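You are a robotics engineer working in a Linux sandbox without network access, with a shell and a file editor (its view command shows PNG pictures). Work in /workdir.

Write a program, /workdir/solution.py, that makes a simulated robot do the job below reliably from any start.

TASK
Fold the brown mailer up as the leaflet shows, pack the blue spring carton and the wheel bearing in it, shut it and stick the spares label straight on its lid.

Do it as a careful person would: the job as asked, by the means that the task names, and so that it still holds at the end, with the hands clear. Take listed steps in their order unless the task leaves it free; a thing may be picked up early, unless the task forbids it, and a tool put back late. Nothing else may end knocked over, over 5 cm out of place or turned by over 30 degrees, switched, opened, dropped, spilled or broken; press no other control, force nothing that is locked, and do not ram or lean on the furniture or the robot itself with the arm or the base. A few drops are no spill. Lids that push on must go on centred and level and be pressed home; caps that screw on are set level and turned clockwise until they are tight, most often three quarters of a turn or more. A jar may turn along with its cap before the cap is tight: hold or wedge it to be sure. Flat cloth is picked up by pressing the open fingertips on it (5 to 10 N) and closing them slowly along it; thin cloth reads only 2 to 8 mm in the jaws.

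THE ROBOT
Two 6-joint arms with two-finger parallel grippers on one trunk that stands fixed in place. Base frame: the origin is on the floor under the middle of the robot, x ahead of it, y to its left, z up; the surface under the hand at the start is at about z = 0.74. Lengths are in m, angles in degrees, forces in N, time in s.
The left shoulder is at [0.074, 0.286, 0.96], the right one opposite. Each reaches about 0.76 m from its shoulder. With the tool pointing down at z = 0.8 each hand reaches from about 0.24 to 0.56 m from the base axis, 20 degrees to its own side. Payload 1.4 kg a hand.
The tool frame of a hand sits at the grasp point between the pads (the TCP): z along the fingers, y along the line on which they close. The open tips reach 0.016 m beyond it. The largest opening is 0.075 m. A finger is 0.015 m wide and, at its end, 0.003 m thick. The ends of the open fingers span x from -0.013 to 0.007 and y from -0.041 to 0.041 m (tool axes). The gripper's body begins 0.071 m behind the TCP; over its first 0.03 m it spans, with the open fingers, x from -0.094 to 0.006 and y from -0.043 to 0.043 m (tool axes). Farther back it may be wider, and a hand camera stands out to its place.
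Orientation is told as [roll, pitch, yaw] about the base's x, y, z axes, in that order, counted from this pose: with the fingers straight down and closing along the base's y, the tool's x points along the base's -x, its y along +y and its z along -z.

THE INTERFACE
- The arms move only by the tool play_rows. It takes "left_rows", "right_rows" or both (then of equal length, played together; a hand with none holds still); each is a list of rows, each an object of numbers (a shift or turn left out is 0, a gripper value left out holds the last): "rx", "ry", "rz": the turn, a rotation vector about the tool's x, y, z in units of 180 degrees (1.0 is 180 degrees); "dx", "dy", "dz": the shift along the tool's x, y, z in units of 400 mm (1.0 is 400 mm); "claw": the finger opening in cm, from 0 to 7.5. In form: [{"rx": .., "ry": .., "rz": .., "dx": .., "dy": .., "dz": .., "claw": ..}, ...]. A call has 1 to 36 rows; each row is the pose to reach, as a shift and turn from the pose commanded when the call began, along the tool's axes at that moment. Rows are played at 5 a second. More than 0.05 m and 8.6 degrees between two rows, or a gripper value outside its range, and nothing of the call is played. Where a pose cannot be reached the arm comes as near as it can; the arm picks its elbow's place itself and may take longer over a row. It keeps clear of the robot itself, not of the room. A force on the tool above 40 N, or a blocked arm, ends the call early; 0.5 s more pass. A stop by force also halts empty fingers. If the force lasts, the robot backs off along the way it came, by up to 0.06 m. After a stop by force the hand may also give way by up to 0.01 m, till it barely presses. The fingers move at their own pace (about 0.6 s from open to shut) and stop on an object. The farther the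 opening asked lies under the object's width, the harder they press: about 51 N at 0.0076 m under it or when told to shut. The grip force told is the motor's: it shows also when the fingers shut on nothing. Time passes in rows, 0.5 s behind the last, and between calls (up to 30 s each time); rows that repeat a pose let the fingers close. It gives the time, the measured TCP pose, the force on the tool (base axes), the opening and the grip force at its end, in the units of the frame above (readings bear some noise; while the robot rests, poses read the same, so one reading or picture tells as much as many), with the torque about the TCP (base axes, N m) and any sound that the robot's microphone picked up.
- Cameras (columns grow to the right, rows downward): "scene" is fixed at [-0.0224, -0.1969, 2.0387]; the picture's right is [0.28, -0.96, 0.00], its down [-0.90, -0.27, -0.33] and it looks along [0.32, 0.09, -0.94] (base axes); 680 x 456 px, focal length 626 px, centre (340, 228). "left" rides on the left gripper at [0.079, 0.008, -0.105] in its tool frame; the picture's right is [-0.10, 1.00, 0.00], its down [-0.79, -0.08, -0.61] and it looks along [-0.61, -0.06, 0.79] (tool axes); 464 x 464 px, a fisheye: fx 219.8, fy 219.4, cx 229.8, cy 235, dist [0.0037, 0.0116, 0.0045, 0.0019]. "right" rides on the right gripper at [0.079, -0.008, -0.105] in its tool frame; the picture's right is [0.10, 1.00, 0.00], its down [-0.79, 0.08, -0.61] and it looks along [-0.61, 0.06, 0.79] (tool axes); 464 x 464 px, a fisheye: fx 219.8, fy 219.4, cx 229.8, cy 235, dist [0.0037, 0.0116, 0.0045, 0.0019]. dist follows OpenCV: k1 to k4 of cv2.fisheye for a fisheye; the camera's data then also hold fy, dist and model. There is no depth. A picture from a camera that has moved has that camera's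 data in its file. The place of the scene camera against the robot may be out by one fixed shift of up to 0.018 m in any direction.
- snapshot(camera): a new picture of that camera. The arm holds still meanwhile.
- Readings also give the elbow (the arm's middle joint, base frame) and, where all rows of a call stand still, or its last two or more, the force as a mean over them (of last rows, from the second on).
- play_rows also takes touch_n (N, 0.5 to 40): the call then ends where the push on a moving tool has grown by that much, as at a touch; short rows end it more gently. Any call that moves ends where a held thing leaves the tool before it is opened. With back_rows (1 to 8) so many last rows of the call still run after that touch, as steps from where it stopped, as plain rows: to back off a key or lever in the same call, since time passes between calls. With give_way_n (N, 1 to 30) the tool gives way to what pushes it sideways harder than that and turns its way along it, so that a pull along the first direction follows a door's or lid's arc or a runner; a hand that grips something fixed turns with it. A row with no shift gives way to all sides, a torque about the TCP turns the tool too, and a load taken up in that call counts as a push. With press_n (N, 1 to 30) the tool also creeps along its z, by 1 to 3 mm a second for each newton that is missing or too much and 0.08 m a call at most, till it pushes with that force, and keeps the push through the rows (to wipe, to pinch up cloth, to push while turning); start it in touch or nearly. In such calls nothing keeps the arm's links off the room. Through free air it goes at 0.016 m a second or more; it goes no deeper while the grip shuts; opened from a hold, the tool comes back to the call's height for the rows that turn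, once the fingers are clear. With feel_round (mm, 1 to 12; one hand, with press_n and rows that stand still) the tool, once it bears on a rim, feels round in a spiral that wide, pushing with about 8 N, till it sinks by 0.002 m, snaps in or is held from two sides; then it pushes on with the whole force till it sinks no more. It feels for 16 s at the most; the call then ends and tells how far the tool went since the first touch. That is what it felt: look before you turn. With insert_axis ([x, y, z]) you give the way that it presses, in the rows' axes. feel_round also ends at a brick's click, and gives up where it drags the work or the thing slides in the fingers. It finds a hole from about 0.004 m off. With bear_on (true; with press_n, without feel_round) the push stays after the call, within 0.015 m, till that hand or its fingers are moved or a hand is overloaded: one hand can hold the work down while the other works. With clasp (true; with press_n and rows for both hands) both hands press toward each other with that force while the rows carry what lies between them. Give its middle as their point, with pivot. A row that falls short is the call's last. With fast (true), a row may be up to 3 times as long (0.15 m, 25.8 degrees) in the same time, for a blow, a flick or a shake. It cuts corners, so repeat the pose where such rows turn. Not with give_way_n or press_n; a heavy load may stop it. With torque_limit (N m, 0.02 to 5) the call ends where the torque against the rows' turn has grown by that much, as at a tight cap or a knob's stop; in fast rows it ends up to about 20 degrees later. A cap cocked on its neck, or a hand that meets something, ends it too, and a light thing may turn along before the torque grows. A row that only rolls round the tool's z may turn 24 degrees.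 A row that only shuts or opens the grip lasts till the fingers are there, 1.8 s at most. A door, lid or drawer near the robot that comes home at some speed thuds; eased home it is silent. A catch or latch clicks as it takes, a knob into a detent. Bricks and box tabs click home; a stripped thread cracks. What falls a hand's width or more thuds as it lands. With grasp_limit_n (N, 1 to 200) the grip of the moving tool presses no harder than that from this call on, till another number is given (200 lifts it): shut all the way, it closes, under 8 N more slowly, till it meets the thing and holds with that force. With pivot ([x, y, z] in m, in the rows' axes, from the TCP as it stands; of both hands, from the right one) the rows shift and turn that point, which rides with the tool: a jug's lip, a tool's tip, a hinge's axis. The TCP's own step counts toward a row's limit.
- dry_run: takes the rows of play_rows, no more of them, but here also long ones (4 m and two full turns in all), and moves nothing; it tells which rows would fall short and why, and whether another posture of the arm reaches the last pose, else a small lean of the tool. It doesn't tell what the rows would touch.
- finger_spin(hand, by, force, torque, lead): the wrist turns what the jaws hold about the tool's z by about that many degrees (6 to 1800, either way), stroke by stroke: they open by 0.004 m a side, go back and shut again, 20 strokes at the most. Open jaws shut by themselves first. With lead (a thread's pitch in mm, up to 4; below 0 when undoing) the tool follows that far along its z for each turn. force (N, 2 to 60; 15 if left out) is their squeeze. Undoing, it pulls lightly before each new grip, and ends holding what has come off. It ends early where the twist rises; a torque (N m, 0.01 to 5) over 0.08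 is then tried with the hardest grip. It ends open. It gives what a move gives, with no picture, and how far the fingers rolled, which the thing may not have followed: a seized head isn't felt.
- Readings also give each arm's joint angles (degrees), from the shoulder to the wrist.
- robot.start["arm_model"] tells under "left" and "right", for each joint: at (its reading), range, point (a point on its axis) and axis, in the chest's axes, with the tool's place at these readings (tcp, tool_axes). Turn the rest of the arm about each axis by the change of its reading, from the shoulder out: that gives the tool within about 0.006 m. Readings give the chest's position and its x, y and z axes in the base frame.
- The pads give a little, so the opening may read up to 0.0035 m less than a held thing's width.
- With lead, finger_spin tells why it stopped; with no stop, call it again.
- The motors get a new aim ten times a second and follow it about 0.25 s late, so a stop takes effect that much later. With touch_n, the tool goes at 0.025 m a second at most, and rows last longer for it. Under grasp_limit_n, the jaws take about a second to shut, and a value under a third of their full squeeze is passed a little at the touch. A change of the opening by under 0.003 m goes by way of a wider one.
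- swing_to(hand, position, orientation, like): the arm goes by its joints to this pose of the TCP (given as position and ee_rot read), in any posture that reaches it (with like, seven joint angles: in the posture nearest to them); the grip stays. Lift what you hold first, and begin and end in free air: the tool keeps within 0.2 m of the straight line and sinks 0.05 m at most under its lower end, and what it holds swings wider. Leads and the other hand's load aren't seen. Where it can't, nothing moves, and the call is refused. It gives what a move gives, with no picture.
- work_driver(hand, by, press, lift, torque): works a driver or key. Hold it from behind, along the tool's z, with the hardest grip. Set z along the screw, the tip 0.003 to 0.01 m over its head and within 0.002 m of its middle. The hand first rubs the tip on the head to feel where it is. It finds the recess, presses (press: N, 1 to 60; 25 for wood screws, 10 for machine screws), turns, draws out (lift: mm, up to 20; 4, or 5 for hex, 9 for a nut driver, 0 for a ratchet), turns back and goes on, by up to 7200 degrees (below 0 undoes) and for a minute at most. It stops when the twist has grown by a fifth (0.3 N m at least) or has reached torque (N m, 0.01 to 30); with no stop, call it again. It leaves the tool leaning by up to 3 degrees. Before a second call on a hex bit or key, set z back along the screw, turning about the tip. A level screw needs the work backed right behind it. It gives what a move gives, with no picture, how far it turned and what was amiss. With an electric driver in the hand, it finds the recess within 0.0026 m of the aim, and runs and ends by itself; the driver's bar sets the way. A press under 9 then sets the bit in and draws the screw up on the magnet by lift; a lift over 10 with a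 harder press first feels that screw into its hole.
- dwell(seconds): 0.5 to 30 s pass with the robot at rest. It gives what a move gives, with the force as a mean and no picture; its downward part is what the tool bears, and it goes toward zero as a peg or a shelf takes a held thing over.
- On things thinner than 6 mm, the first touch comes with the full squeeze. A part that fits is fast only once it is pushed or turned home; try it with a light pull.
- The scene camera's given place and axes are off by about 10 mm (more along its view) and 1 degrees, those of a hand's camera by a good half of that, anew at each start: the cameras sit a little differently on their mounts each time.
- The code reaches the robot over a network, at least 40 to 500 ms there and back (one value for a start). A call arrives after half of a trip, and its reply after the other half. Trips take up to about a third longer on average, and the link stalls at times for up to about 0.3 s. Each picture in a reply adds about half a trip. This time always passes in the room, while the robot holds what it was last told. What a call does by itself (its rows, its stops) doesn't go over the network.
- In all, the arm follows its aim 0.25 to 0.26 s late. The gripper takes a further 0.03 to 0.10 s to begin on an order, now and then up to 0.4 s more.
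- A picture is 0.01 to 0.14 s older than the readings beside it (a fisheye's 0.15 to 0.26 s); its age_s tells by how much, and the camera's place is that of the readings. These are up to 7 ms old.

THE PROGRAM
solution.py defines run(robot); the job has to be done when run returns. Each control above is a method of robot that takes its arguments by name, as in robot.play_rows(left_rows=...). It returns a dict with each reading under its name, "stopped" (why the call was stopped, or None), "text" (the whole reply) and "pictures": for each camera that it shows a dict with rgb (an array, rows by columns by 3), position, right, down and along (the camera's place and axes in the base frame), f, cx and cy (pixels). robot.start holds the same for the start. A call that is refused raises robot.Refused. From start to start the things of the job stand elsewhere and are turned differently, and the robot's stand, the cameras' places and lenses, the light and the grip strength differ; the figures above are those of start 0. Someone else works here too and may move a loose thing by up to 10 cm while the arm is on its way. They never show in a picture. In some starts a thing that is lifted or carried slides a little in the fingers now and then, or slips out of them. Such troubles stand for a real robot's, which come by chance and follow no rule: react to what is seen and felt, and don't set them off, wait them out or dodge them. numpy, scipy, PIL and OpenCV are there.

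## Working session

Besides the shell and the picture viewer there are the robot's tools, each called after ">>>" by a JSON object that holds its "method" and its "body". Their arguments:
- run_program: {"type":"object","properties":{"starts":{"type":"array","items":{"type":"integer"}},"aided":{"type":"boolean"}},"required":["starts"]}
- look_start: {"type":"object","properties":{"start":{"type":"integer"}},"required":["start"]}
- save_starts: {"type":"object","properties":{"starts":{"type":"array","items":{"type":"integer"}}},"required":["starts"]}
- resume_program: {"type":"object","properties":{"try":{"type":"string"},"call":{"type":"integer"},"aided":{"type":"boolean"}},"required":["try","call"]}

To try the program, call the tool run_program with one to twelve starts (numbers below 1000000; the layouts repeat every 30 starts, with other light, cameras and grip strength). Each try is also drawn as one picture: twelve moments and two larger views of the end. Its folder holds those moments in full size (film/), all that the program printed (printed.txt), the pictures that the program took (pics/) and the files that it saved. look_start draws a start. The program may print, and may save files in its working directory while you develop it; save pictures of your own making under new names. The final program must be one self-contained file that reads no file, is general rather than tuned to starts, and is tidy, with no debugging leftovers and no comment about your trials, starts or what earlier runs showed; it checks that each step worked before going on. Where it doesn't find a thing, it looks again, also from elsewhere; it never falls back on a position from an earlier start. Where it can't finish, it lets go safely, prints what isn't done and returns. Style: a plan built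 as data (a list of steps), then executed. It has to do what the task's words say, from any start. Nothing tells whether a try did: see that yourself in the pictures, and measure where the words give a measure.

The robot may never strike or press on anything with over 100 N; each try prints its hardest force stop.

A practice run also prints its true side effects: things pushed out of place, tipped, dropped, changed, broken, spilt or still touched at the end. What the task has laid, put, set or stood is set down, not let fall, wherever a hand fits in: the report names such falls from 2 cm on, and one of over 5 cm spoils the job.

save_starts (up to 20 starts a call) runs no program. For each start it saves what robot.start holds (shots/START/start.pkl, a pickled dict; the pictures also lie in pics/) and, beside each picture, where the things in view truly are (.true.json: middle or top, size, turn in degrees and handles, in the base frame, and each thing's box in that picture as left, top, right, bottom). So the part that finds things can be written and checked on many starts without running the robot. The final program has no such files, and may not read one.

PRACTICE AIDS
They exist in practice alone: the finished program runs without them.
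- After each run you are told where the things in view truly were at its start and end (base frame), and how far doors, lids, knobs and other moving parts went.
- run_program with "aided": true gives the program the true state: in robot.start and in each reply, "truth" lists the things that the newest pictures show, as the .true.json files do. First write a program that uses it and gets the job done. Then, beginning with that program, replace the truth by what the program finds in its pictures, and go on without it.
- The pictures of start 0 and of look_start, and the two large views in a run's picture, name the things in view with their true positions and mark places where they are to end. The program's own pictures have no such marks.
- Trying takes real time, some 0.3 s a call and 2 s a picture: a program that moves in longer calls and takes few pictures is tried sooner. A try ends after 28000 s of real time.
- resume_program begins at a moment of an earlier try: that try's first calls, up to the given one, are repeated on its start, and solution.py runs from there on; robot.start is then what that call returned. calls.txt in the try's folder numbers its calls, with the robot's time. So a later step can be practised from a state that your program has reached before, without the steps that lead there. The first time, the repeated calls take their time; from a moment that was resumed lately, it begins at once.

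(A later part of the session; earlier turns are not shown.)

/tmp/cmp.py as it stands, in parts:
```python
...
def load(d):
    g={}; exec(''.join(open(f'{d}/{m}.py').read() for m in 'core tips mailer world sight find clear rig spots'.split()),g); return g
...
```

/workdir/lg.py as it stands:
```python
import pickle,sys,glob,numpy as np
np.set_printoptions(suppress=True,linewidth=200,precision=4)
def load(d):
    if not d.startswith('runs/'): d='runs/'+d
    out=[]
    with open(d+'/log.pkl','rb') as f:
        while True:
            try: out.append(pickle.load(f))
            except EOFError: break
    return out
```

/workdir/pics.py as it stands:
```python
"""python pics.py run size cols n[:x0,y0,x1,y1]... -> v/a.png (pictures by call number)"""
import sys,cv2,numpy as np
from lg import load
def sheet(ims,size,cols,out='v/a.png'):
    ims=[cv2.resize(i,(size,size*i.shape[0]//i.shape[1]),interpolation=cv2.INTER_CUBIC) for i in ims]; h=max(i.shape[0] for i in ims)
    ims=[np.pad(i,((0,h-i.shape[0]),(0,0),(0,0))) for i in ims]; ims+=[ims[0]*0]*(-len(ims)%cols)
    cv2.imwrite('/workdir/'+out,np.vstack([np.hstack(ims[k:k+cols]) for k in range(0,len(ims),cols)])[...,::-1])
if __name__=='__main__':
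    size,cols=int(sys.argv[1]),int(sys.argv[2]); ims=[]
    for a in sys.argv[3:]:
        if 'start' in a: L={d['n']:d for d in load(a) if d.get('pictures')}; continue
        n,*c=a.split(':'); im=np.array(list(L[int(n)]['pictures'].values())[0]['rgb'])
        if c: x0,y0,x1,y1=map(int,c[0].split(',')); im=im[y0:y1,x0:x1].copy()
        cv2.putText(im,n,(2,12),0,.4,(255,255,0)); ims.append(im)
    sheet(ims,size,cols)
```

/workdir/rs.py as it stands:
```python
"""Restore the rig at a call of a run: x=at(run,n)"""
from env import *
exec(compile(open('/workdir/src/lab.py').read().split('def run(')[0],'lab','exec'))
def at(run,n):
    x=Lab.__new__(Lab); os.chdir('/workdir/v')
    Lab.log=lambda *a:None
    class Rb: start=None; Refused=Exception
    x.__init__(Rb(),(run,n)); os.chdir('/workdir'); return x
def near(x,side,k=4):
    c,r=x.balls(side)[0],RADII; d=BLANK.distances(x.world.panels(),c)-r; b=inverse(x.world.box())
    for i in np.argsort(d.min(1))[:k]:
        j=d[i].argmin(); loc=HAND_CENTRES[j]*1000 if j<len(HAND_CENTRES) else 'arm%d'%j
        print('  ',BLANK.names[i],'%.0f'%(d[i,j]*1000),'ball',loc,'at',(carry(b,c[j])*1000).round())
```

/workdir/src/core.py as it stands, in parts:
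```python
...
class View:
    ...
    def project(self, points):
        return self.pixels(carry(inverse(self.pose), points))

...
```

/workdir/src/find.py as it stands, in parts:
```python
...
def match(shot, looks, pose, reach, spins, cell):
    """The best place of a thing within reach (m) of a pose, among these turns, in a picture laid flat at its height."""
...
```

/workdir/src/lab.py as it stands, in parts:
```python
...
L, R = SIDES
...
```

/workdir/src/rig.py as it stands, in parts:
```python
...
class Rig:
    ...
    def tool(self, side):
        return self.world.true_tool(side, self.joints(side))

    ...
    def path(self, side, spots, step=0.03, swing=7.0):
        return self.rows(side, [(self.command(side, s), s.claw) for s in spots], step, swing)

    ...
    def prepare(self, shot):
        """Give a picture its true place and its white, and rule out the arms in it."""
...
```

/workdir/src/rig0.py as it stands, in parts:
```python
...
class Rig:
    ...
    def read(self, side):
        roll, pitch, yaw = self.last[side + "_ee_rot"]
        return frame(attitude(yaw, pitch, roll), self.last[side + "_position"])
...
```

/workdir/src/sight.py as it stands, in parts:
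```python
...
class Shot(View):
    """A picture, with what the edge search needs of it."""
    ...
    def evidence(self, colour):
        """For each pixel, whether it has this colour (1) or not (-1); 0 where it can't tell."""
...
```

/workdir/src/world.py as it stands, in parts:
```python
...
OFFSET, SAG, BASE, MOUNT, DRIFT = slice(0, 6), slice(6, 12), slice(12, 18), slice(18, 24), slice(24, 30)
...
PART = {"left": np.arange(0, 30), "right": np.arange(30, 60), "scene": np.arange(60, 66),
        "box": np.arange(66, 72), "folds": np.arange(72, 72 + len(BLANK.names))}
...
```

View /workdir/v/a.png

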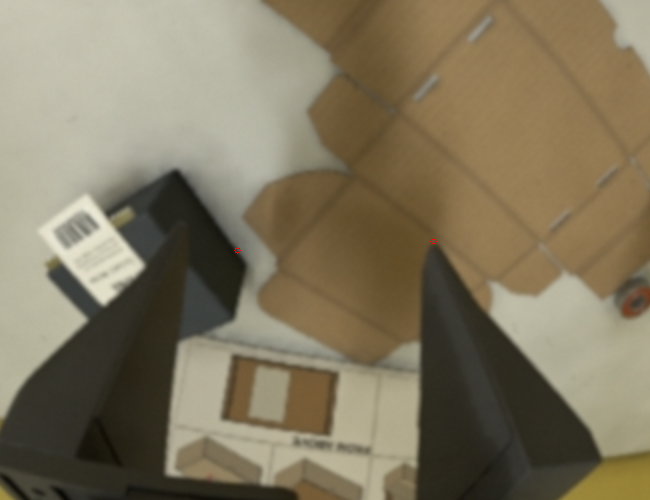

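```bash
cd /workdir && grep -n "bearing" runs/073_start337/notes.txt | cut -c1-150 | head -30; awk '$1>=368 && $1<=392' runs/073_start337/notes.txt | cut -c1-170; cat src/opening.py
```

```text
8:16 see bearing s [0. 4.]
27:28 ## t48 get the bearing out of the way
31:30 see bearing l [0. 3.]
41:40 see bearing l [-0. 5.]
151:133 see bearing s [-13. 5.]
412:377 ## t854 pack the bearing
415:379 see bearing l [-14. 1.]
419:382 ## t865 Trouble while trying to pack the bearing: the bearing isn't in the hand
423:385 see bearing s [-14. 2.]
426:385 ## t869 pack the bearing
429:387 see bearing l [-14. 2.]
433:390 ## t881 Trouble while trying to pack the bearing: the bearing isn't in the hand
437:393 see bearing s [-14. 3.]
440:393 ## t884 pack the bearing
443:395 see bearing l [-14. 2.]
447:398 ## t896 Trouble while trying to pack the bearing: the bearing isn't in the hand
451:401 see bearing s [-14. 3.]
454:401 ## t900 pack the bearing
457:403 see bearing l [-14. 2.]
461:406 ## t912 Trouble while trying to pack the bearing: the bearing isn't in the hand
463:408 ## t915 Not done: pack the bearing; see that both lie in the mailer; bring the mailer to where it can be shut; fold the lid's left wing in; be
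368 look l 124 0.94 1 [0 1 0] dbox -11 2 0.4
369 pack L[-35 -20 68]g46/27F[-1 -1 1]
370 set_dow L[-33 -14 15]g46/26F[0 1 0]
371 set_dow L[-34 -16 7]g46/26F[-1 -1 5]
372 set_dow L[-32 -13 6]g54/0F[-1 -1 1]
373 pack L[-31 -47 88]g54/0F[0 0 0]
374 look l 117 0.91 0 [0 0 0] dbox -11 2 0.3
374 see carton l NO
375 see carton s NO
377 see carton s [-11. 2.] 0
377 ## t854 pack the bearing
377 chose grip_for (0 -35.0) 17 tuck flap
379 look l 0 0.00 0 LOST [0 0 0] dbox -12 1 0.1
379 see bearing l [-14. 1.]
380 take L[-498 81 2]g74/0F[0 -1 1] fw=87 l=0
381 take L[-496 82 2]g0/45F[0 0 1]
382 take L[-500 63 31]g0/45F[0 1 -1]
382 ## t865 Trouble while trying to pack the bearing: the bearing isn't in the hand
383 back_of L[-492 27 75]g0/45F[0 1 -1]
385 look s 167 0.99 1 dbox -12 2 -0.1
385 see carton s [-11. 2.] -0
385 see bearing s [-14. 2.]
385 see feeder s [-7. 4.] 0
385 see leaflet s (0.68 -0.07 -7)
385 ## t869 pack the bearing
385 chose grip_for (30 -35.0) 18 right wall top
387 look l 0 0.00 0 LOST [0 0 0] dbox -12 2 -0.1
387 see bearing l [-14. 2.]
388 take L[-513 86 3]g74/0F[1 -1 1]
389 take L[-511 87 2]g0/44F[0 -1 0]
390 take L[-515 67 32]g0/45F[0 1 0]
390 ## t881 Trouble while trying to pack the bearing: the bearing isn't in the hand
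391 back_of L[-505 30 74]g0/45F[0 2 -1]


# ------------------------------------------- finding the things and making room

# Where each thing is searched for at first: the middle of a region and how far it reaches in x and y.
REGIONS = {"carton": ((0.46, 0.15), (0.32, 0.6)), "bearing": ((0.46, 0.15), (0.32, 0.6)), "feeder": ((0.48, -0.27), (0.27, 0.3)),
           "leaflet": ((0.72, 0.05), (0.2, 0.38))}
LOOKOUTS = [(0.36, 0.1, 0.98, -20, -15), (0.36, 0.36, 0.98, 10, -15), (0.46, 0.14, 1.0, -10, -40), (0.44, 0.44, 1.0, 20, -35)]
STATIONS = sorted(product((0.34, 0.355, 0.37, 0.4, 0.43, 0.46), (0.06, 0.09, 0.12, 0.15, 0.18, 0.21), (-27, -20, -12, -4)),
                  key=lambda p: np.linalg.norm(np.subtract(p, (0.4, 0.14, -18)) * (1, 1, 0.002)))
CARRY_HEIGHT = 35

Load = namedtuple("Load", "name grip origin")


def lookout(side, x, y, z, yaw, pitch, roll=0):
    sign = -SIGN[side]
    return Spot(frame(attitude(sign * yaw, pitch, sign * roll), (x, sign * y, z)))


class Opening(Hands):
    """Looking round, and getting the loose things and the flat blank to where the hands can work."""

    def pictures(self):
        """Pictures from one place after another, for as long as something is searched for."""
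        yield self.shoot("scene")
        free = [side for side in SIDES if not self.holder or self.holder.side != side]
        for side in free:
            self.park(side)
        yield self.shoot("scene")
        for side in free:
            for place in LOOKOUTS:
                if self.travel(side, lookout(side, *place)):
                    yield self.shoot(side)
            self.park(side)

    def see(self, name, shot, anywhere=False):
        """Take a thing's place from a picture, if it shows there."""
        middle, reach = REGIONS[name]
        searches = [(self.things[name].pose, 0.13, 0.72 if name in ITEMS else 0.8)] if name in self.things else []
        for pose, reach, least in searches + [(frame(None, (*middle, TABLE + LOOKS[name].height)), reach, 0.8)] * anywhere:
            found = locate(shot, LOOKS[name], pose, reach)
            if found.agreement > least and found.score > 0.45:
                self.things[name] = Block(name, found.pose)
                return True
        return False

    def search(self, name, shots=()):
        if not any(self.see(name, shot, True) for shot in chain(shots, self.pictures())):
            raise Fail(f"the {name} isn't to be seen")

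    def search_mailer(self):
        for shot in self.pictures():
            guess, swing = placed(0.42, 0, heading(self.world.box())), 50 if self.has_station() else None
            found = locate(shot, mailer_looks(self.world), guess, (0.22, 0.35), swing, 2)
            if found.agreement > 0.75:
                self.world.put_box(*found.pose[:2, 3], heading(found.pose), 0.05, 5)
                if self.fit(shot):
                    return
        raise Fail("the mailer isn't to be seen")

    def find_mailer(self, *cameras):
        """Look with one camera after another till one shows the mailer, else search for it."""
        if not any(self.look(camera).found for camera in (*cameras, "scene", *(self.holder or ())[:1])):
            if self.holder:
                raise Fail("the mailer has moved in the fingers")
            self.search_mailer()

    def survey(self):
        """Fit the arms and the cameras to each other by views of the blank, then find everything else."""
        shots = []
        for side in SIDES:
            self.world.see_fingertips(Shot(self.robot.start["pictures"][side], side, self.world))
            self.park(side)
        self.search_mailer()
        for side in SIDES:
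            x, y, _ = carry(self.world.box(), BALANCE)
            for ahead, *rest in ((0, 0.94, -25, -8), (0.02, 0.89, 20, -20, -20)):
                self.go(side, lookout(side, np.clip(x + ahead, 0.34, 0.45), np.clip(0.125 - SIGN[side] * y, 0, 0.3), *rest), 3)
                shots.append(self.look(side))
            self.park(side)
        shots = [self.look("scene"), self.shoot("left"), self.shoot("right"), *shots]
        for shot in shots:
            shot.pose = self.world.camera(shot)
            shot.balance(self.whites[shot.camera])
        for name in REGIONS:
            self.search(name, shots)
        self.map_table(shots)
        self.station = need(self.choose([placed(*p) for p in STATIONS], self.station_margin, 0.0125), "there is no room to fold")

    def has_station(self):
        return self.station is not None

    def is_finished(self, part):
        return part in self.finished

    def is_at(self, place):
        return place in self.places and np.less(apart(self.world.box(), self.places[place]), (0.025, 9)).all()

    def clear_hands(self):
        """Put a carried item back, let go of the mailer and park the hands."""
        if self.load:
            with suppress(Fail):
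                self.put(self.load.origin)
        if self.load:
            below = self.tool("left") @ inverse(self.load.grip)
            self.set_down(frame(turn(UP, heading(below)), (*below[:2, 3], self.load.origin[2, 3])))
        for side in SIDES if self.holder and self.holder.side == "right" else SIDES[::-1]:
            self.back_off(side)
        if self.holder and self.holder.name == "tuck flap":
            self.expect({"tuck flap": min(self.world.fold("tuck flap"), max(self.holder.lag - 12, 33))}, 10)
        self.holder = None

    def recover(self, panels):
        self.clear_hands()
        if self.has_station():
            self.review(panels)

    def review(self, panels):
        """See again where everything is, and how the panels stand that were being worked on."""
        self.world.loosen_box(0.005, 2)
        self.world.loosen_folds(4)
        shot = self.inspect("scene", *panels)
        if not shot.found:
            self.search_mailer()
            shot = self.inspect("scene", *panels)
        for name in REGIONS:
            if name in self.things:
                self.see(name, shot)
            elif name not in self.finished:
                self.search(name, [shot])

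    def map_table(self, shots):
        """Find the table's near left corner, which the room's wall stands beside."""
        def edge(ticks, along, outward, contrast):
            points = spatial(np.add.outer(ticks, along * 1j) * outward)
            rises = np.hstack([shot.rise(points, 0.012 * spatial(np.complex128(outward), 0)) for shot in shots])
            return next((tick for tick, row in zip(ticks, rises) if (row < -contrast).sum() > 10 + (row >= -contrast).sum()), ticks[-1]) + 0.012

        near = -edge(np.arange(-0.4, -0.15, 0.003), np.arange(-0.5, 0.55, 0.01), -1, 0.1)
        left = edge(np.arange(0.5, 0.8, 0.003), -np.arange(near, 0.8, 0.01), 1j, 0.3)
        self.things["wall"] = Block("wall", placed(near, left, 0))

    def station_margin(self, box, least):
        """The room for raising the front and back walls at this place, once the items are out of the way."""
        with self.without(*ITEMS):
            return self.worst(least, lambda: self.fits([box]), lambda: (self.on_table(box[:3, 3]) - 0.04, "table's edge"),
                              lambda: self.back_way(box, least)[1], lambda: self.front_margin(box, least))

    def is_at_station(self):
        box = self.world.box()
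        near = np.less(apart(box, self.station), (0.03, 10)).all()
        return self.world.fold("back wall") >= 12 or (near and self.station_margin(box, 0.002)[0] > 0.002)

    def elbow_room(self, points):
        """How far points on the table are from where the mailer and the hands will be."""
        hand = self.balls_at("left", Site(self.station, Stance("left", "tuck flap", 1, -30, 0)).on(LOWEST, 74, claw=SCOOP_GAP))[0]
        low = hand[:, 2] - RADII < TABLE + 0.04
        taken = np.vstack([carry(box, BLANK.points[::3]) for box in (self.station, placed(*SIDE_PLACES["right"][0]))] + [hand[low]])
        room = cdist(points[:, :2], taken[:, :2]) - np.r_[np.zeros(len(taken) - low.sum()), RADII[low]]
        inner = np.linalg.norm(points[:, :2] - carry(self.station, BALANCE)[:2], axis=1) - 0.2
        return np.min([room.min(1), inner, points[:, 1] - 0.25], 0)

    def is_aside(self, name):
        return name in self.places and apart(self.things[name].pose, self.places[name])[0] < 0.02

    def grip_for(self, name, pitches, goals=lambda yaw: [], awkward=False):
        """A grip in which the left hand can take an item and bring it to the goals; if need be an awkward one."""
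        thing = self.things[name]
        bearing = np.degrees(np.angle(planar(thing.pose[:3, 3] - self.world.chains["left"].points[0])))
        yaws = sorted(range(0, 360, 180 if name == "carton" else 15), key=lambda a: abs(wrap(heading(thing.pose) + a - bearing)))

        def judge(grip, least):
            spots = [Spot(pose @ grip_on(name, *grip), claw=0.074 if pose is thing.pose else ITEMS[name][1], touch=())
                     for pose in (thing.pose, raised(thing.pose, 50), *goals(grip[0]))]
            return self.margin("left", spots, None, least)

        grips = list(product(yaws[:13], pitches))
        if awkward and name == "carton":
            grips += [(yaw + skew, pitch, short, roll) for roll in (0, 11, -11) for skew in (0, 20, -20) for short in (0, 0.022)
                      for yaw, pitch in grips]
        with self.without(name):
            return self.choose(grips, judge, 0.012)

    def free_place(self, name, grip):
        """A place on the table, out of the way, where the left hand can set an item down and take it again for packing."""
        points = spatial(np.add.outer(np.arange(0.2, 0.75, 0.01), 1j * np.arange(0.2, 0.75, 0.01)).ravel(), TABLE + LOOKS[name].height)
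        others = np.min([b.distance(points) for b in self.things.values() if b.name != name], 0)
        blank, shoulder = BLANK.distances(self.world.panels(), points).min(0), self.world.chains["left"].points[0]
        far = np.abs(planar(points - shoulder))
        worth = np.minimum(self.elbow_room(points), 0.11) + np.minimum(others - 0.09, 0) + 0.5 * np.minimum(blank, 0.1)
        worth = np.where((others > 0.05) & (blank > 0.05) & (self.on_table(points) > 0.045), worth - 0.15 * np.abs(far - 0.4), -1)

        def judge(pose, least):
            return self.margin("left", [Spot(pose @ g, claw=0.074, touch=()) for g in (grip, grip_on(name, yaw, PACK_PITCH))], None, least)

        yaw = heading(grip @ frame(DOWN))
        places = (frame(turn(UP, np.degrees(np.angle(planar(points[k] - shoulder))) + swivel - yaw), points[k])
                  for k in np.argsort(-worth)[:600] if worth[k] > -1 for swivel in (0, -30))
        with self.without(name):
            return need(self.choose(places, judge, 0.02), f"there is no free place for the {name}")

    def take(self, name, grip):
        """Lift an item with the left hand."""
        self.arrive("left", lambda: Spot(raised(self.things[name].pose, 55) @ grip, claw=0.074), name)
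        pose = self.things.pop(name).pose
        self.move("left", [Spot(raised(pose, 35) @ grip), Spot(pose @ grip)], 0.008, rest=2)
        self.move("left", [Spot(pose @ grip, claw=0)], rest=5, grasp_limit_n=ITEM_SQUEEZE)
        self.load = Load(name, grip, pose)
        self.move("left", [self.shifted("left", CARRY_HEIGHT)], 0.015)
        self.check_load()

    def bring(self, pose):
        """Carry the held item to a pose, and see there how it sits in the fingers."""
        name, grip, _ = self.load
        arrived = self.travel("left", Spot(pose @ grip))
        self.check_load()
        if not arrived:
            raise Fail(f"the {name} can't be brought to its place")
        shot = self.look("left")
        found = locate(shot, LOOKS[name], self.tool("left") @ inverse(grip), 0.025, 20)
        if found.agreement > 0.75 and found.score > 0.35:
            self.load = self.load._replace(grip=inverse(found.pose) @ self.tool("left"))

    def check_load(self):
        name = self.load.name
        if abs(self.gap("left") - ITEMS[name][1]) > 0.008:
            self.load = None
            raise Fail(f"the {name} isn't in the hand")

    def set_down(self, pose):
        """Lower the held item onto a place and open the fingers a little."""
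        name, grip, _ = self.load
        self.check_load()
        self.move("left", [Spot(raised(pose, 12) @ grip)], 0.015, rest=0)
        self.move("left", [Spot(pose @ grip, force=(0, 0, -2))], 0.005, rest=2)
        self.move("left", [Spot(pose @ grip, claw=ITEMS[name][1] + 0.009)], rest=3, grasp_limit_n=200)
        self.load = None

    def put(self, pose):
        name = self.load.name
        self.bring(raised(pose, CARRY_HEIGHT))
        self.set_down(pose)
        self.move("left", [self.shifted("left", 55)], 0.015)
        self.things[name] = Block(name, pose)
        self.see(name, self.shoot("left"))

    def put_aside(self, name):
        """Leave an item where it is if it is out of the way and handy there, else move it."""
        place = self.things[name].pose[None, :3, 3]
        if self.elbow_room(place)[0] < 0.025 + ITEMS[name][0] / 2 or self.grip_for(name, (PACK_PITCH,)) is None:
            self.move_aside(name)
        self.places[name] = self.things[name].pose

    def move_aside(self, name):
        grip = need(self.grip_for(name, (-22, PACK_PITCH, -10, -45, 5), awkward=True), f"the left hand can't get at the {name}")
        place = self.free_place(name, grip_on(name, *grip))
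        self.park("right")
        self.take(name, grip_on(name, *grip))
        self.put(place)

    def drag_way(self, box, goal):
        """How the left hand can draw the blank to the goal by its tuck flap: its stance and the places on the way."""
        def places(swerve):
            return [frame(None, (swerve * np.sin(np.pi * s), 0, 0)) @ blend(box, goal, s) for s in np.linspace(0, 1, 7)[1:]]

        def judge(way, least):
            stance, path = way
            spots = [Site(box, stance).on(LOWEST, 76), *(Site(p, stance).on(50) for p in (box, *path[1::2])),
                     Site(goal, stance).on(80), Site(goal, stance).on(45, 76)]
            room = min(self.fits(path[:-1]), (self.on_table(np.array([carry(p, BALANCE) for p in path])).min() - 0.02, "table's edge"))
            return self.worst(least, lambda: (room[0] + 0.008, room[1]), lambda: self.margin("left", spots, None, least))

        paths = [places(swerve) for swerve in (0, -0.03, 0.03, -0.06)]
        return self.choose(product(self.stances("tuck flap", (-25, -15, -35, -42), (0, 35, -35), ("left",)), paths), judge, 0.015)

    def within_reach(self):
        """Whether the left hand can get hold of the tuck flap and draw the blank to its station."""
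        box = self.world.box()
        if not self.has_handle() and self.pick_up_way(box, "tuck flap", ("left",), 0.012, 0.01) is None:
            return False
        return self.is_at_station() or self.drag_way(box, self.station) is not None

    def has_handle(self):
        """Whether the tuck flap stands far enough off the table to be taken."""
        return self.world.fold("tuck flap") >= RAISED or self.world.fold("back wall") >= 12

    def next_push(self, plan):
        box, lying = self.world.box(), self.world.panels()[:, 2, 2] > 0.99

        def judge(spots, least):
            sliding_well = all(trails(self.world.chains[side], s, s.force / SLIDE_PRESS + UP) for s in (spots[3], spots[-3]))
            return self.margin(side, spots[1::2], None, least) if sliding_well else (-1.0, "friction")

        for _, side, stroke, count in plan.options(box)[:150]:
            tips = carry(box, BALANCE + spatial(stroke.tips[:count + 1], 0))
            if lying[stroke.panel] and self.on_table(tips).min() > 0.02:
                attitudes = push_attitudes(self.world.chains[side], tips[count // 2], (0, 30, -30))
                axes = self.choose(attitudes, lambda a, least: judge(stroke.spots(box, a, count), least), 0.02, 0.008)
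                if axes is not None:
                    return side, stroke, axes, count
        raise Fail("the blank can't be pushed any nearer")

    def push_blank(self):
        """Push the flat blank by its edge, stroke by stroke, till its tuck flap is within reach."""
        plan = None
        for _ in range(12):
            if self.within_reach():
                return
            plan = plan or PushPlan(self)
            side, stroke, axes, count = self.next_push(plan)
            self.park(other(side))
            self.arrive(side, lambda: stroke.spots(self.world.box(), axes, count)[0])
            box = self.world.box()
            spots = stroke.spots(box, axes, count)
            if self.move(side, spots[:3], 0.006, rest=0) and self.move(side, spots[3:-2], 0.0105):
                self.move(side, spots[-2:], 0.015, rest=0)
            self.move(side, [self.shifted(side, 70)], rest=2)
            goal = stroke.after(box, count)
            self.world.put_box(*goal[:2, 3], heading(goal), 0.025, 10)
            self.find_mailer(side)
```

```bash
cd /workdir && sed -n 1,45p runs/073_start337/notes.txt | cut -c1-150; python pics.py 464 3 073_start337 30 40 379 387 395 385; python - <<'E'
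from rs import *
np.set_printoptions(precision=3,suppress=True,linewidth=150)
for n in (30,40,133,378,379,381):
    x=at('073_start337',n); v=x.world.x[PART['left']]
    print(n,'off',v[OFFSET].round(1),'sag',v[SAG].round(2),'base',(v[BASE]*1000).round(),'mount',(v[MOUNT]*1000).round(),'drift',(v[DRIFT]*1000).round(), x.things.get('bearing') and x.things['bearing'].pose[:3,3], x.tool('left')[:3,3], x.reply['left_position'])
E
```

```text
0 ## t0 find the things
5 look l 267 1.00 1 [-9 12 2] dbox 3 3 0.5
7 look l 152 0.99 1 [0 -1 -1] dbox 3 9 0.3
10 look r 250 0.95 2 [-9 3 1] dbox -1 4 -0.2
12 look r 165 0.97 2 [1 -1 0] dbox -1 2 0.0
14 look s 268 1.00 0 dbox -1 2 -0.1
16 see carton s [0. 3.] -1
16 see bearing s [0. 4.]
16 see feeder s [1. 3.] 0
16 see leaflet s (0.69 -0.07 -7)
16 chose survey (0.43 0.12 -20) 17 trunk
16 ## t24 get the carton out of the way
16 chose grip_for (0 -22) 47 full stretch
16 chose free_place (0.38 0.54 37) 51 table
18 look l 94 0.99 0 [-1 0 -1] dbox -1 2 -0.0
18 see carton l [0. 2.] -0
19 take L[-189 196 7]g75/0F[-1 -2 1] box 351 -6 -97
20 take L[-190 195 4]g44/26F[0 2 1]
21 take L[-192 191 31]g44/27F[1 0 -2]
23 look l 0 0.00 0 LOST [0 0 0] dbox -1 2 -0.1
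23 regrip [0. 0. 0.]
24 set_dow L[-540 -42 14]g44/27F[1 1 1]
25 set_dow L[-539 -42 4]g44/27F[2 -2 4]
26 set_dow L[-540 -40 5]g54/0F[1 -1 0]
27 put L[-539 -42 56]g54/0F[1 0 -1]
28 see carton l [-3. 6.] -1
28 ## t48 get the bearing out of the way
28 chose grip_for (0 -22) 58 softness
28 chose free_place (0.52 0.53 27) 39 carton
30 look l 120 0.94 1 [-2 0 1] dbox -1 1 0.1
30 see bearing l [0. 3.]
31 take L[-290 48 6]g74/0F[0 0 1]
32 take L[-290 47 5]g46/28F[-1 0 1]
33 take L[-290 42 34]g46/29F[-1 1 -3]
35 look l 0 0.00 0 LOST [0 0 0] dbox -1 1 -0.1
35 regrip [-3. 0. 1.]
36 set_dow L[-551 98 15]g46/30F[-1 -1 0]
37 set_dow L[-550 98 6]g46/29F[0 0 4]
38 set_dow L[-552 101 6]g56/0F[1 -2 0]
39 put L[-551 99 56]g56/0F[0 0 -1]
40 see bearing l [-0. 5.]
40 chose pick_up_way None 10 none
40 ## t68 push the blank within reach
40 chose pick_up_way None 10 none
40 chose next_push 20 full stretch
30 off [ 0.2 -0.  -0.1  0.5  1.6 -1.3] sag [ 0.   -0.    0.01  0.46  0.02  0.  ] base [ 0. -0.  0.  3. -0. -0.] mount [-4.  4. -8. -9.  1.  9.] drift [-0.  1. -1.  9. -3. -1.] None [0.429 0.277 0.816] [0.4311, 0.2747, 0.8136]
40 off [ 0.2 -0.  -0.1  0.5  1.6 -1.3] sag [ 0.   -0.    0.01  0.46  0.02  0.  ] base [ 0. -0.  0.  3. -0. -0.] mount [-4.  4. -8. -9.  1.  9.] drift [-0.  0. -0.  0. -0. -0.] [0.518 0.532 0.748] [0.514 0.53  0.814] [0.518, 0.5301, 0.812]
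133 off [-0.1 -0.4  0.8  0.1  0.9 -1.2] sag [0.   0.06 0.01 0.5  0.02 0.  ] base [ 0.  0. -0.  2. -8. -0.] mount [ -3.   3.  -8. -13.   6.  11.] drift [-0. -1. -0. -1.  0. -1.] [0.505 0.532 0.748] [0.328 0.5   0.962] [0.3415, 0.5011, 0.9627]
378 off [ 0.  -0.2  0.3  0.4  1.  -1.2] sag [ 0.    0.05  0.03  0.45 -0.01  0.  ] base [-0.  0. -1.  2. -9.  0.] mount [ -3.   4.  -8. -14.   5.  11.] drift [ 0.  0.  0.  1. -3. -2.] [0.505 0.532 0.748] [0.477 0.533 0.813] [0.4926, 0.5344, 0.8149]
379 off [ 0.  -0.2  0.3  0.4  1.  -1.2] sag [ 0.    0.05  0.03  0.45 -0.01  0.  ] base [-0.  0. -1.  2. -9.  0.] mount [ -3.   4.  -8. -14.   5.  11.] drift [ 0.  0.  0.  0. -0. -0.] None [0.477 0.533 0.813] [0.4926, 0.5344, 0.8149]
381 off [ 0.  -0.2  0.3  0.4  1.  -1.2] sag [ 0.    0.05  0.03  0.45 -0.01  0.  ] base [-0.  0. -1.  2. -9.  0.] mount [ -3.   4.  -8. -14.   5.  11.] drift [ 0.  0.  0.  0. -0. -0.] None [0.475 0.529 0.758] [0.4905, 0.5301, 0.7595]
```

View /workdir/v/a.png

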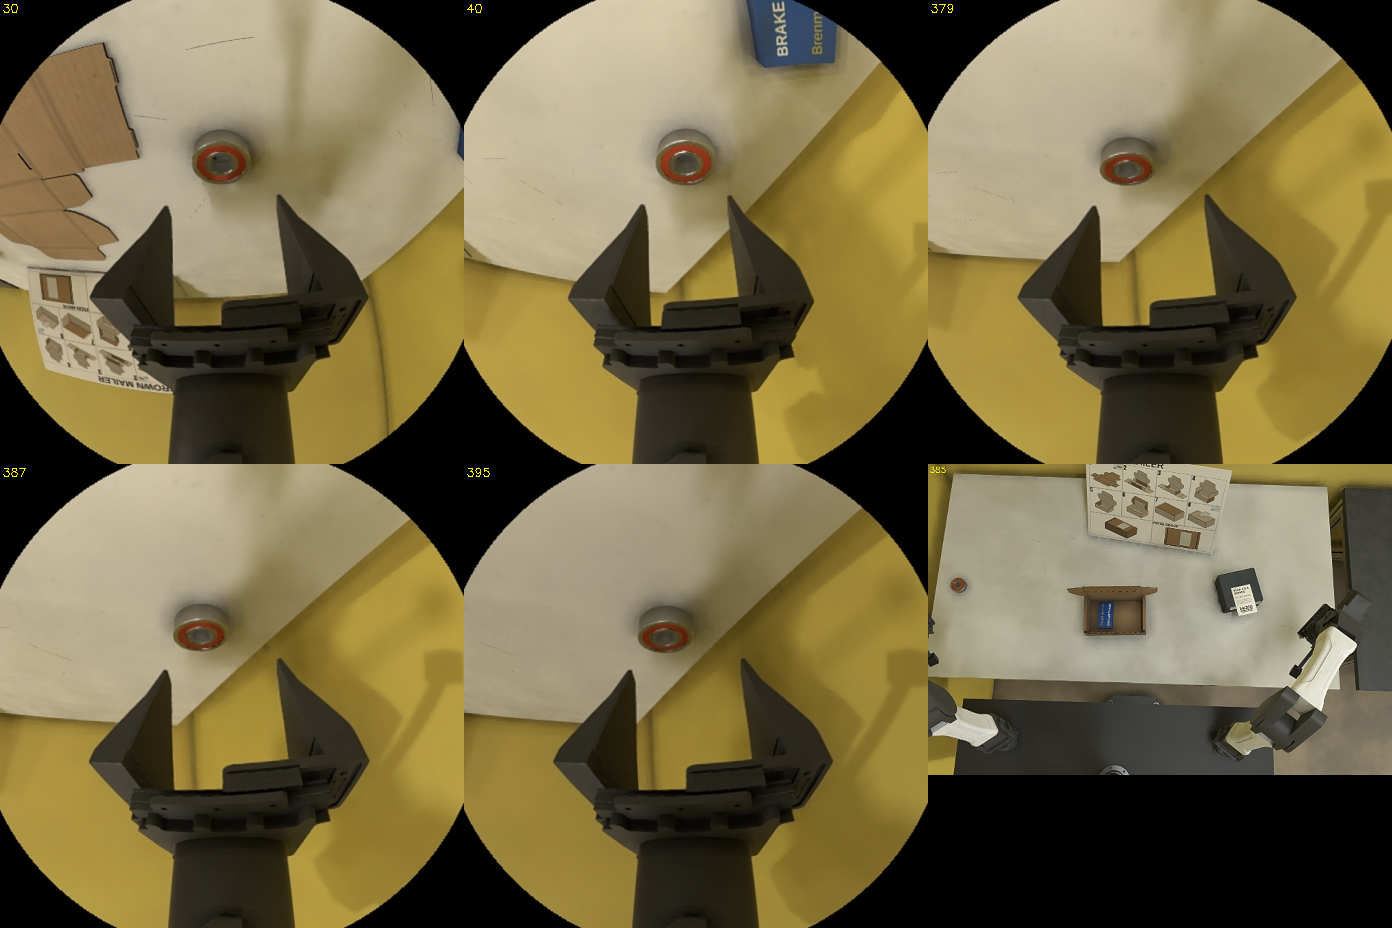

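```bash
cd /workdir && sed -n '/^def grip_on/,/^def /p' src/spots.py; grep -n "PACK_PITCH\|ITEM_SQUEEZE" src/spots.py src/opening.py | head -4; python - <<'E'
from rs import *
np.set_printoptions(precision=3,suppress=True,linewidth=150)
last=None
for r in load('073_start337'):
    for t in r.get('truth',[]):
        if t['name']=='wheel bearing' and t['centre']!=last: print(r['n'],t['centre']); last=t['centre']
for n in (377,378,379,380,381,385,386,387,388,389,395,397):
    x=at('073_start337',n)
    print(n, x.things.get('bearing') and x.things['bearing'].pose[:3,3], x.tool('left')[:3,3], x.tool('left')[:3,2], x.reply['left_position'],x.load and x.load.origin[:3,3])
E
awk '$1>=392 && $1<=408' runs/073_start337/notes.txt | cut -c1-170 | grep -v "see [cfl]"
```

```text
def grip_on(name, yaw, pitch, short=0.0, roll=0.0):
    """The hand's pose in an item's frame, perhaps short of its middle and leaning to one side."""
    axes = turn(UP, yaw) @ turn((1, 0, 0), roll) @ attitude(0, pitch)
    low = 0.0035 + 0.035 * abs(cos_sin(roll)[1]) - ITEMS[name][2] / 2
    return frame(axes, low * UP - axes @ (0.004, 0, TIP) + axes[:, 0] * (1, 1, 0) * (0.004 + short))


def shoved(feeder, shove, share=1.0):
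src/spots.py:16:PACK_PITCH, ITEM_SQUEEZE, RAISED = -35.0, 30, 20.0
src/opening.py:195:            return self.margin("left", [Spot(pose @ g, claw=0.074, touch=()) for g in (grip, grip_on(name, yaw, PACK_PITCH))], None, least)
src/opening.py:208:        self.move("left", [Spot(pose @ grip, claw=0)], rest=5, grasp_limit_n=ITEM_SQUEEZE)
src/opening.py:251:        if self.elbow_room(place)[0] < 0.025 + ITEMS[name][0] / 2 or self.grip_for(name, (PACK_PITCH,)) is None:
0 [0.435, 0.274, 0.748]
32 [0.435, 0.275, 0.749]
33 [0.429, 0.276, 0.777]
34 [0.516, 0.526, 0.778]
36 [0.518, 0.527, 0.757]
37 [0.518, 0.527, 0.749]
38 [0.518, 0.527, 0.748]
381 [0.524, 0.543, 0.748]
389 [0.529, 0.559, 0.748]
397 [0.534, 0.576, 0.748]
404 [0.534, 0.578, 0.748]
405 [0.538, 0.595, 0.748]
377 [0.505 0.532 0.748] [0.318 0.501 0.964] [ 0.144  0.174 -0.974] [0.3328, 0.5019, 0.9636] None
378 [0.505 0.532 0.748] [0.477 0.533 0.813] [ 0.466  0.274 -0.841] [0.4926, 0.5344, 0.8149] None
379 None [0.477 0.533 0.813] [ 0.466  0.274 -0.841] [0.4926, 0.5344, 0.8149] None
380 None [0.475 0.53  0.758] [ 0.466  0.272 -0.842] [0.4897, 0.5313, 0.7601] None
381 None [0.475 0.529 0.758] [ 0.476  0.266 -0.838] [0.4905, 0.5301, 0.7595] [0.504 0.528 0.748]
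385 [0.51  0.545 0.748] [0.318 0.501 0.962] [ 0.141  0.173 -0.975] [0.333, 0.502, 0.9615] None
386 [0.51  0.545 0.748] [0.48  0.546 0.813] [ 0.45   0.301 -0.841] [0.4957, 0.5473, 0.815] None
387 None [0.48  0.546 0.813] [ 0.45   0.301 -0.841] [0.4957, 0.5473, 0.815] None
388 None [0.481 0.546 0.759] [ 0.453  0.301 -0.839] [0.4958, 0.5471, 0.7611] None
389 None [0.481 0.544 0.758] [ 0.456  0.3   -0.838] [0.4965, 0.5451, 0.7596] [0.51  0.545 0.748]
395 None [0.484 0.561 0.812] [ 0.447  0.301 -0.842] [0.4995, 0.563, 0.8142] None
397 None [0.486 0.56  0.758] [ 0.458  0.295 -0.839] [0.5017, 0.562, 0.76] [0.515 0.561 0.748]
393 look s 173 0.99 0 dbox -12 2 -0.1
393 see bearing s [-14. 3.]
393 ## t884 pack the bearing
393 chose grip_for (30 -35.0) 18 right wall top
395 look l 0 0.00 0 LOST [0 0 0] dbox -12 2 -0.1
395 see bearing l [-14. 2.]
396 take L[-529 92 3]g74/0F[0 -1 1]
397 take L[-527 93 2]g0/35F[0 0 0]
398 take L[-530 72 30]g0/35F[-1 1 0]
398 ## t896 Trouble while trying to pack the bearing: the bearing isn't in the hand
399 back_of L[-520 36 74]g0/35F[-1 1 1]
401 look s 171 0.99 0 dbox -12 2 -0.1
401 see bearing s [-14. 3.]
401 ## t900 pack the bearing
401 chose grip_for (30 -35.0) 18 right wall top
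403 look l 0 0.00 0 LOST [0 0 0] dbox -12 2 -0.1
403 see bearing l [-14. 2.]
404 take L[-547 98 5]g74/0F[0 -1 1]
405 take L[-545 98 2]g0/41F[0 1 0]
406 take L[-548 75 31]g0/41F[1 -1 0]
406 ## t912 Trouble while trying to pack the bearing: the bearing isn't in the hand
407 back_of L[-539 39 76]g0/42F[0 1 0]
408 ## t915 Not done: pack the bearing; see that both lie in the mailer; bring the mailer to where it can be shut; fold the lid's left wing in; bend the tuck flap; fold t
```

```bash
cd /workdir && cat > v/t77.py <<'E'
import sys,re,glob; sys.path.insert(0,'/workdir')
from rs import *
from scipy.optimize import least_squares
np.set_printoptions(precision=1,suppress=True,linewidth=150)
def ring(sh,pose):
    ev=sh.evidence('red'); c=sh.project(pose[:3,3]+[0,0,0.0085])
    n,lab,st,ce=cv2.connectedComponentsWithStats((ev>0).astype('u1'))
    k=1+np.argmin(np.linalg.norm(ce[1:]-c,axis=1)+1e3*(st[1:,4]<60))
    up=cv2.resize(ev*cv2.dilate((lab==k).astype('u1'),np.ones((5,5)))-(1-cv2.dilate((lab==k).astype('u1'),np.ones((5,5)))),None,fx=4,fy=4)
    pts=np.vstack([q[:,0] for q in cv2.findContours((up>0).astype('u1'),cv2.RETR_EXTERNAL,cv2.CHAIN_APPROX_NONE)[0]]); pts=(cv2.convexHull(pts)[:,0]+0.5)/4-0.5
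    rays=sh.rays(pts)@sh.pose[:3,:3].T; eye=sh.pose[:3,3]
    P=eye+rays*((pose[2,3]+0.0085-eye[2])/rays[:,2:])
    r=least_squares(lambda v:np.hypot(*(P[:,:2]-v[:2]).T)-v[2],[*pose[:2,3],0.019]).x
    return r,eye
for d in sorted(glob.glob('runs/07[23]_start*')):
    if not os.path.isdir(d): continue
    run=d[5:]; t=open(d+'/notes.txt').read().splitlines(); L=None
    for i,l in enumerate(t):
        if re.match(r'\d+ see bearing l [^N]',l) and i+2<len(t) and ' take ' in t[i+1]:
            n=int(l.split()[0]); L=L or {r['n']:r for r in load(run) if r.get('pictures')}
            x=at(run,n); sh=x.prepare(Shot(L[n]['pictures']['left'],'left',x.world))
            y=at(run,n+2); pose=y.load.origin if y.load else None
            if pose is None: continue
            r,eye=ring(sh,pose)
            print(run,n,'R %.1f'%(r[2]*1000),'pitch %.0f'%np.degrees(np.arccos(-x.tool('left')[2,2])),'eye h %.0f'%((eye[2]-0.757)*1000),'at',pose[:2,3]*1000,' | ',' '.join(re.sub(r'L\[\S+ \S+ ','[',k.split('take ')[-1])[:28] for k in t[i+1:i+4]),flush=True)
E
time python v/t77.py
```

```text
072_start300 30 R 19.4 pitch 22 eye h 126 at [502.3 118.3]  |  [9]g74/0F[0 0 1] [7]g46/30F[0 0 1] [32]g46/30F[-1 1 -1]
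072_start300 345 R 19.2 pitch 35 eye h 100 at [525.4 493.7]  |  [10]g74/0F[1 -1 1] rwt=80 [8]g45/29F[0 0 1] [34]g45/30F[1 1 -1]
072_start301 298 R 19.6 pitch 35 eye h 97 at [501.6 458.6]  |  [9]g74/0F[0 0 1] [8]g46/26F[0 -1 0] [35]g46/26F[0 0 -2]
072_start303 30 R 19.7 pitch 22 eye h 128 at [370.3 262.9]  |  [5]g74/0F[0 0 1] [5]g46/31F[0 0 1] [35]g46/30F[-2 0 -3]
072_start303 355 R 19.8 pitch 34 eye h 107 at [435.6 630. ]  |  [10]g74/0F[0 0 1] [10]g46/29F[1 -1 1] [39]g46/29F[0 0 -2]
072_start305 30 R 19.9 pitch 22 eye h 132 at [493.4 418.7]  |  [6]g74/0F[-1 0 1] [4]g46/29F[-1 0 0] [29]g46/29F[0 0 -2]
072_start305 292 R 19.7 pitch 35 eye h 108 at [422.4 597.8]  |  [8]g74/0F[-1 1 1] bw=88 [8]g46/29F[1 0 1] [35]g46/29F[0 0 -2]
072_start306 30 R 19.9 pitch 10 eye h 135 at [306.4 313.4]  |  [5]g74/0F[0 0 1] [4]g46/28F[-1 -1 0] [36]g46/29F[-1 0 -2]
072_start306 298 R 19.6 pitch 35 eye h 92 at [429.3 602.3]  |  [7]g74/0F[0 0 1] l=-1 lwt=80 [5]g46/29F[1 -1 1] [28]g46/29F[-1 3 -3]
072_start309 30 R 19.6 pitch 10 eye h 153 at [302.1 248.1]  |  [5]g74/0F[0 0 2] [4]g46/27F[0 0 1] [36]g46/28F[0 -1 -1]
072_start310 30 R 19.7 pitch 22 eye h 128 at [472.4 270.2]  |  [8]g73/0F[0 0 1] [8]g46/28F[0 0 0] [35]g46/28F[0 0 -2]
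072_start310 317 R 19.7 pitch 35 eye h 100 at [515.  554.7]  |  [8]g74/0F[0 0 0] rwt=80 [6]g45/29F[0 0 0] [29]g45/29F[0 0 -2]
072_start313 30 R 19.6 pitch 10 eye h 148 at [296.1 226. ]  |  [4]g74/0F[-1 0 1] [3]g46/28F[0 0 0] [35]g46/28F[0 1 -2]
072_start313 320 R 19.5 pitch 35 eye h 99 at [525.1 469. ]  |  [7]g74/0F[0 -1 1] [6]g47/28F[0 0 0] [29]g47/28F[0 1 -1]
072_start315 30 R 19.8 pitch 22 eye h 127 at [426.5 331. ]  |  [8]g74/0F[0 -1 1] [6]g46/29F[0 1 1] [35]g46/29F[0 0 -2]
072_start315 326 R 19.6 pitch 35 eye h 103 at [509.4 527.1]  |  [10]g74/0F[0 0 1] bw=88 rwt= [9]g46/28F[0 0 0] [34]g46/27F[0 0 -2]
072_start317 30 R 19.6 pitch 22 eye h 121 at [388.5 373.2]  |  [7]g74/0F[0 0 1] [6]g46/27F[0 0 1] [37]g46/27F[0 1 -3]
072_start317 319 R 19.6 pitch 36 eye h 98 at [285.6 636.1]  |  [11]g74/0F[0 0 2] [10]g45/26F[-1 0 1] [44]g45/26F[-1 2 -2]
072_start323 30 R 20.1 pitch 22 eye h 132 at [476.4 445. ]  |  [6]g74/0F[0 0 1] [5]g46/29F[0 -1 0] [32]g46/29F[0 0 -2]
072_start323 324 R 19.8 pitch 36 eye h 104 at [376.3 531. ]  |  [7]g73/0F[0 0 1] l=-0 [6]g46/30F[0 0 0] [34]g46/31F[0 1 -2]
072_start324 30 R 19.5 pitch 22 eye h 126 at [510.  190.6]  |  [7]g74/0F[1 0 1] [4]g0/44F[0 0 0] [35]g0/43F[1 0 -1]
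072_start324 38 R 19.6 pitch 22 eye h 127 at [464.4 248.7]  |  [6]g74/0F[0 0 1] [6]g46/28F[0 0 1] [35]g46/29F[-1 0 -2]
072_start324 358 R 19.6 pitch 35 eye h 102 at [516.2 527.3]  |  [12]g74/0F[0 0 1] l=-0 rwt=8 [11]g46/28F[0 -1 0] [38]g46/28F[1 0 -2]
073_start332 30 R 19.5 pitch 22 eye h 121 at [560.  119.8]  |  [6]g74/0F[0 -2 1] [3]g46/29F[0 0 0] [26]g46/28F[0 0 -3]
073_start332 337 R 19.1 pitch 35 eye h 93 at [495.6 522.2]  |  [8]g74/0F[0 0 1] [6]g46/27F[0 -1 0] [29]g46/27F[1 -1 -2]
073_start337 30 R 20.0 pitch 22 eye h 135 at [435.4 276.9]  |  [6]g74/0F[0 0 1] [5]g46/28F[-1 0 1] [34]g46/29F[-1 1 -3]
073_start337 379 R 19.7 pitch 33 eye h 110 at [504.1 528.3]  |  [2]g74/0F[0 -1 1] fw=87 l=0 [2]g0/45F[0 0 1] [31]g0/45F[0 1 -1]
073_start337 387 R 19.7 pitch 33 eye h 110 at [509.9 544.6]  |  [3]g74/0F[1 -1 1] [2]g0/44F[0 -1 0] [32]g0/45F[0 1 0]
073_start337 395 R 19.7 pitch 33 eye h 109 at [515.4 561.3]  |  [3]g74/0F[0 -1 1] [2]g0/35F[0 0 0] [30]g0/35F[-1 1 0]
073_start337 403 R 19.9 pitch 33 eye h 110 at [520.4 578.3]  |  [5]g74/0F[0 -1 1] [2]g0/41F[0 1 0] [31]g0/41F[1 -1 0]
073_start338 30 R 20.1 pitch 22 eye h 132 at [522.7 246.7]  |  [7]g74/0F[0 0 1] [6]g46/31F[1 -1 0] [32]g46/31F[1 -1 -2]
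073_start338 335 R 19.5 pitch 35 eye h 101 at [506.4 530.2]  |  [6]g74/0F[1 -1 1] [6]g45/30F[0 0 1] [26]g45/30F[2 -2 -1]
073_start339 30 R 19.6 pitch 10 eye h 142 at [301.3 248. ]  |  [5]g74/0F[0 0 1] [4]g46/26F[0 0 1] [35]g46/26F[0 1 -2]
073_start339 325 R 19.2 pitch 35 eye h 97 at [490.2 546.3]  |  [9]g74/0F[0 0 1] bw=88 l=-0  [8]g45/31F[1 -1 1] [34]g45/32F[1 -1 -2] liw=97
073_start341 30 R 20.1 pitch 22 eye h 128 at [395.4 396.9]  |  [4]g74/0F[0 0 1] [3]g46/29F[0 0 2] [33]g46/29F[0 0 -1]
073_start341 322 R 20.0 pitch 35 eye h 104 at [331.2 631.8]  |  [5]g74/0F[0 0 1] l=-0 [5]g46/29F[0 0 0] [30]g46/29F[1 1 -2]
073_start342 30 R 20.1 pitch 22 eye h 130 at [510.1 413.1]  |  [7]g73/0F[0 0 1] [6]g46/26F[0 1 1] [32]g46/26F[0 -1 -1]
073_start342 316 R 20.1 pitch 35 eye h 107 at [366.  540.9]  |  [13]g74/0F[1 0 1] bw=87 l=-0 [11]g46/26F[0 0 1] [44]g46/26F[0 0 -2]
073_start344 30 R 19.7 pitch 22 eye h 123 at [446.2 268.9]  |  [6]g74/0F[0 0 1] [4]g46/28F[0 0 0] [32]g46/28F[-1 -1 -2]
073_start344 329 R 19.6 pitch 34 eye h 97 at [430.5 603.6]  |  [4]g74/0F[1 0 1] [3]g46/28F[0 0 0] [27]g46/29F[-2 5 -3]
073_start346 30 R 19.9 pitch 22 eye h 122 at [507.5 356.2]  |  [8]g74/0F[0 0 1] [6]g46/29F[0 0 0] [34]g46/28F[0 0 -3]
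073_start346 320 R 19.4 pitch 35 eye h 95 at [515.1 545.7]  |  [10]g74/0F[0 -1 1] rwt=80 [8]g45/28F[0 -1 0] [34]g45/28F[-1 0 -1]
073_start349 35 R 19.6 pitch 23 eye h 129 at [453.2 173.3]  |  [6]g74/0F[1 0 1] [4]g45/28F[0 0 1] [32]g45/28F[0 0 -3]
073_start349 366 R 20.0 pitch 35 eye h 97 at [404.8 513.3]  |  [6]g74/0F[-1 0 1] [5]g46/28F[0 0 1] [31]g46/28F[1 -1 -3]
073_start350 18 R 20.0 pitch 22 eye h 130 at [490.2 357.4]  |  [7]g75/0F[1 0 1] box 418 165 [6]g46/26F[1 0 0] [34]g46/27F[0 0 -2]
073_start350 315 R 19.7 pitch 35 eye h 106 at [341.1 576.3]  |  [7]g74/0F[1 0 1] bw=91 l=-1  [7]g46/26F[1 -1 1] [36]g46/27F[0 0 -2]
073_start352 35 R 19.7 pitch 22 eye h 125 at [500.8 327.2]  |  [6]g74/0F[0 0 1] [4]g47/28F[0 0 1] [30]g47/28F[0 0 -2]
073_start352 329 R 19.6 pitch 36 eye h 102 at [421.4 595.3]  |  [9]g74/0F[0 0 1] fw=87 bw=88 [8]g46/27F[0 0 1] [38]g46/27F[-1 2 -3]
073_start355 30 R 19.8 pitch 22 eye h 123 at [503.  174.1]  |  [5]g74/0F[0 -1 1] [5]g46/28F[0 -1 1] [31]g46/28F[0 0 -3]
real	0m7.707s
user	0m5.409s
sys	0m2.418s
```

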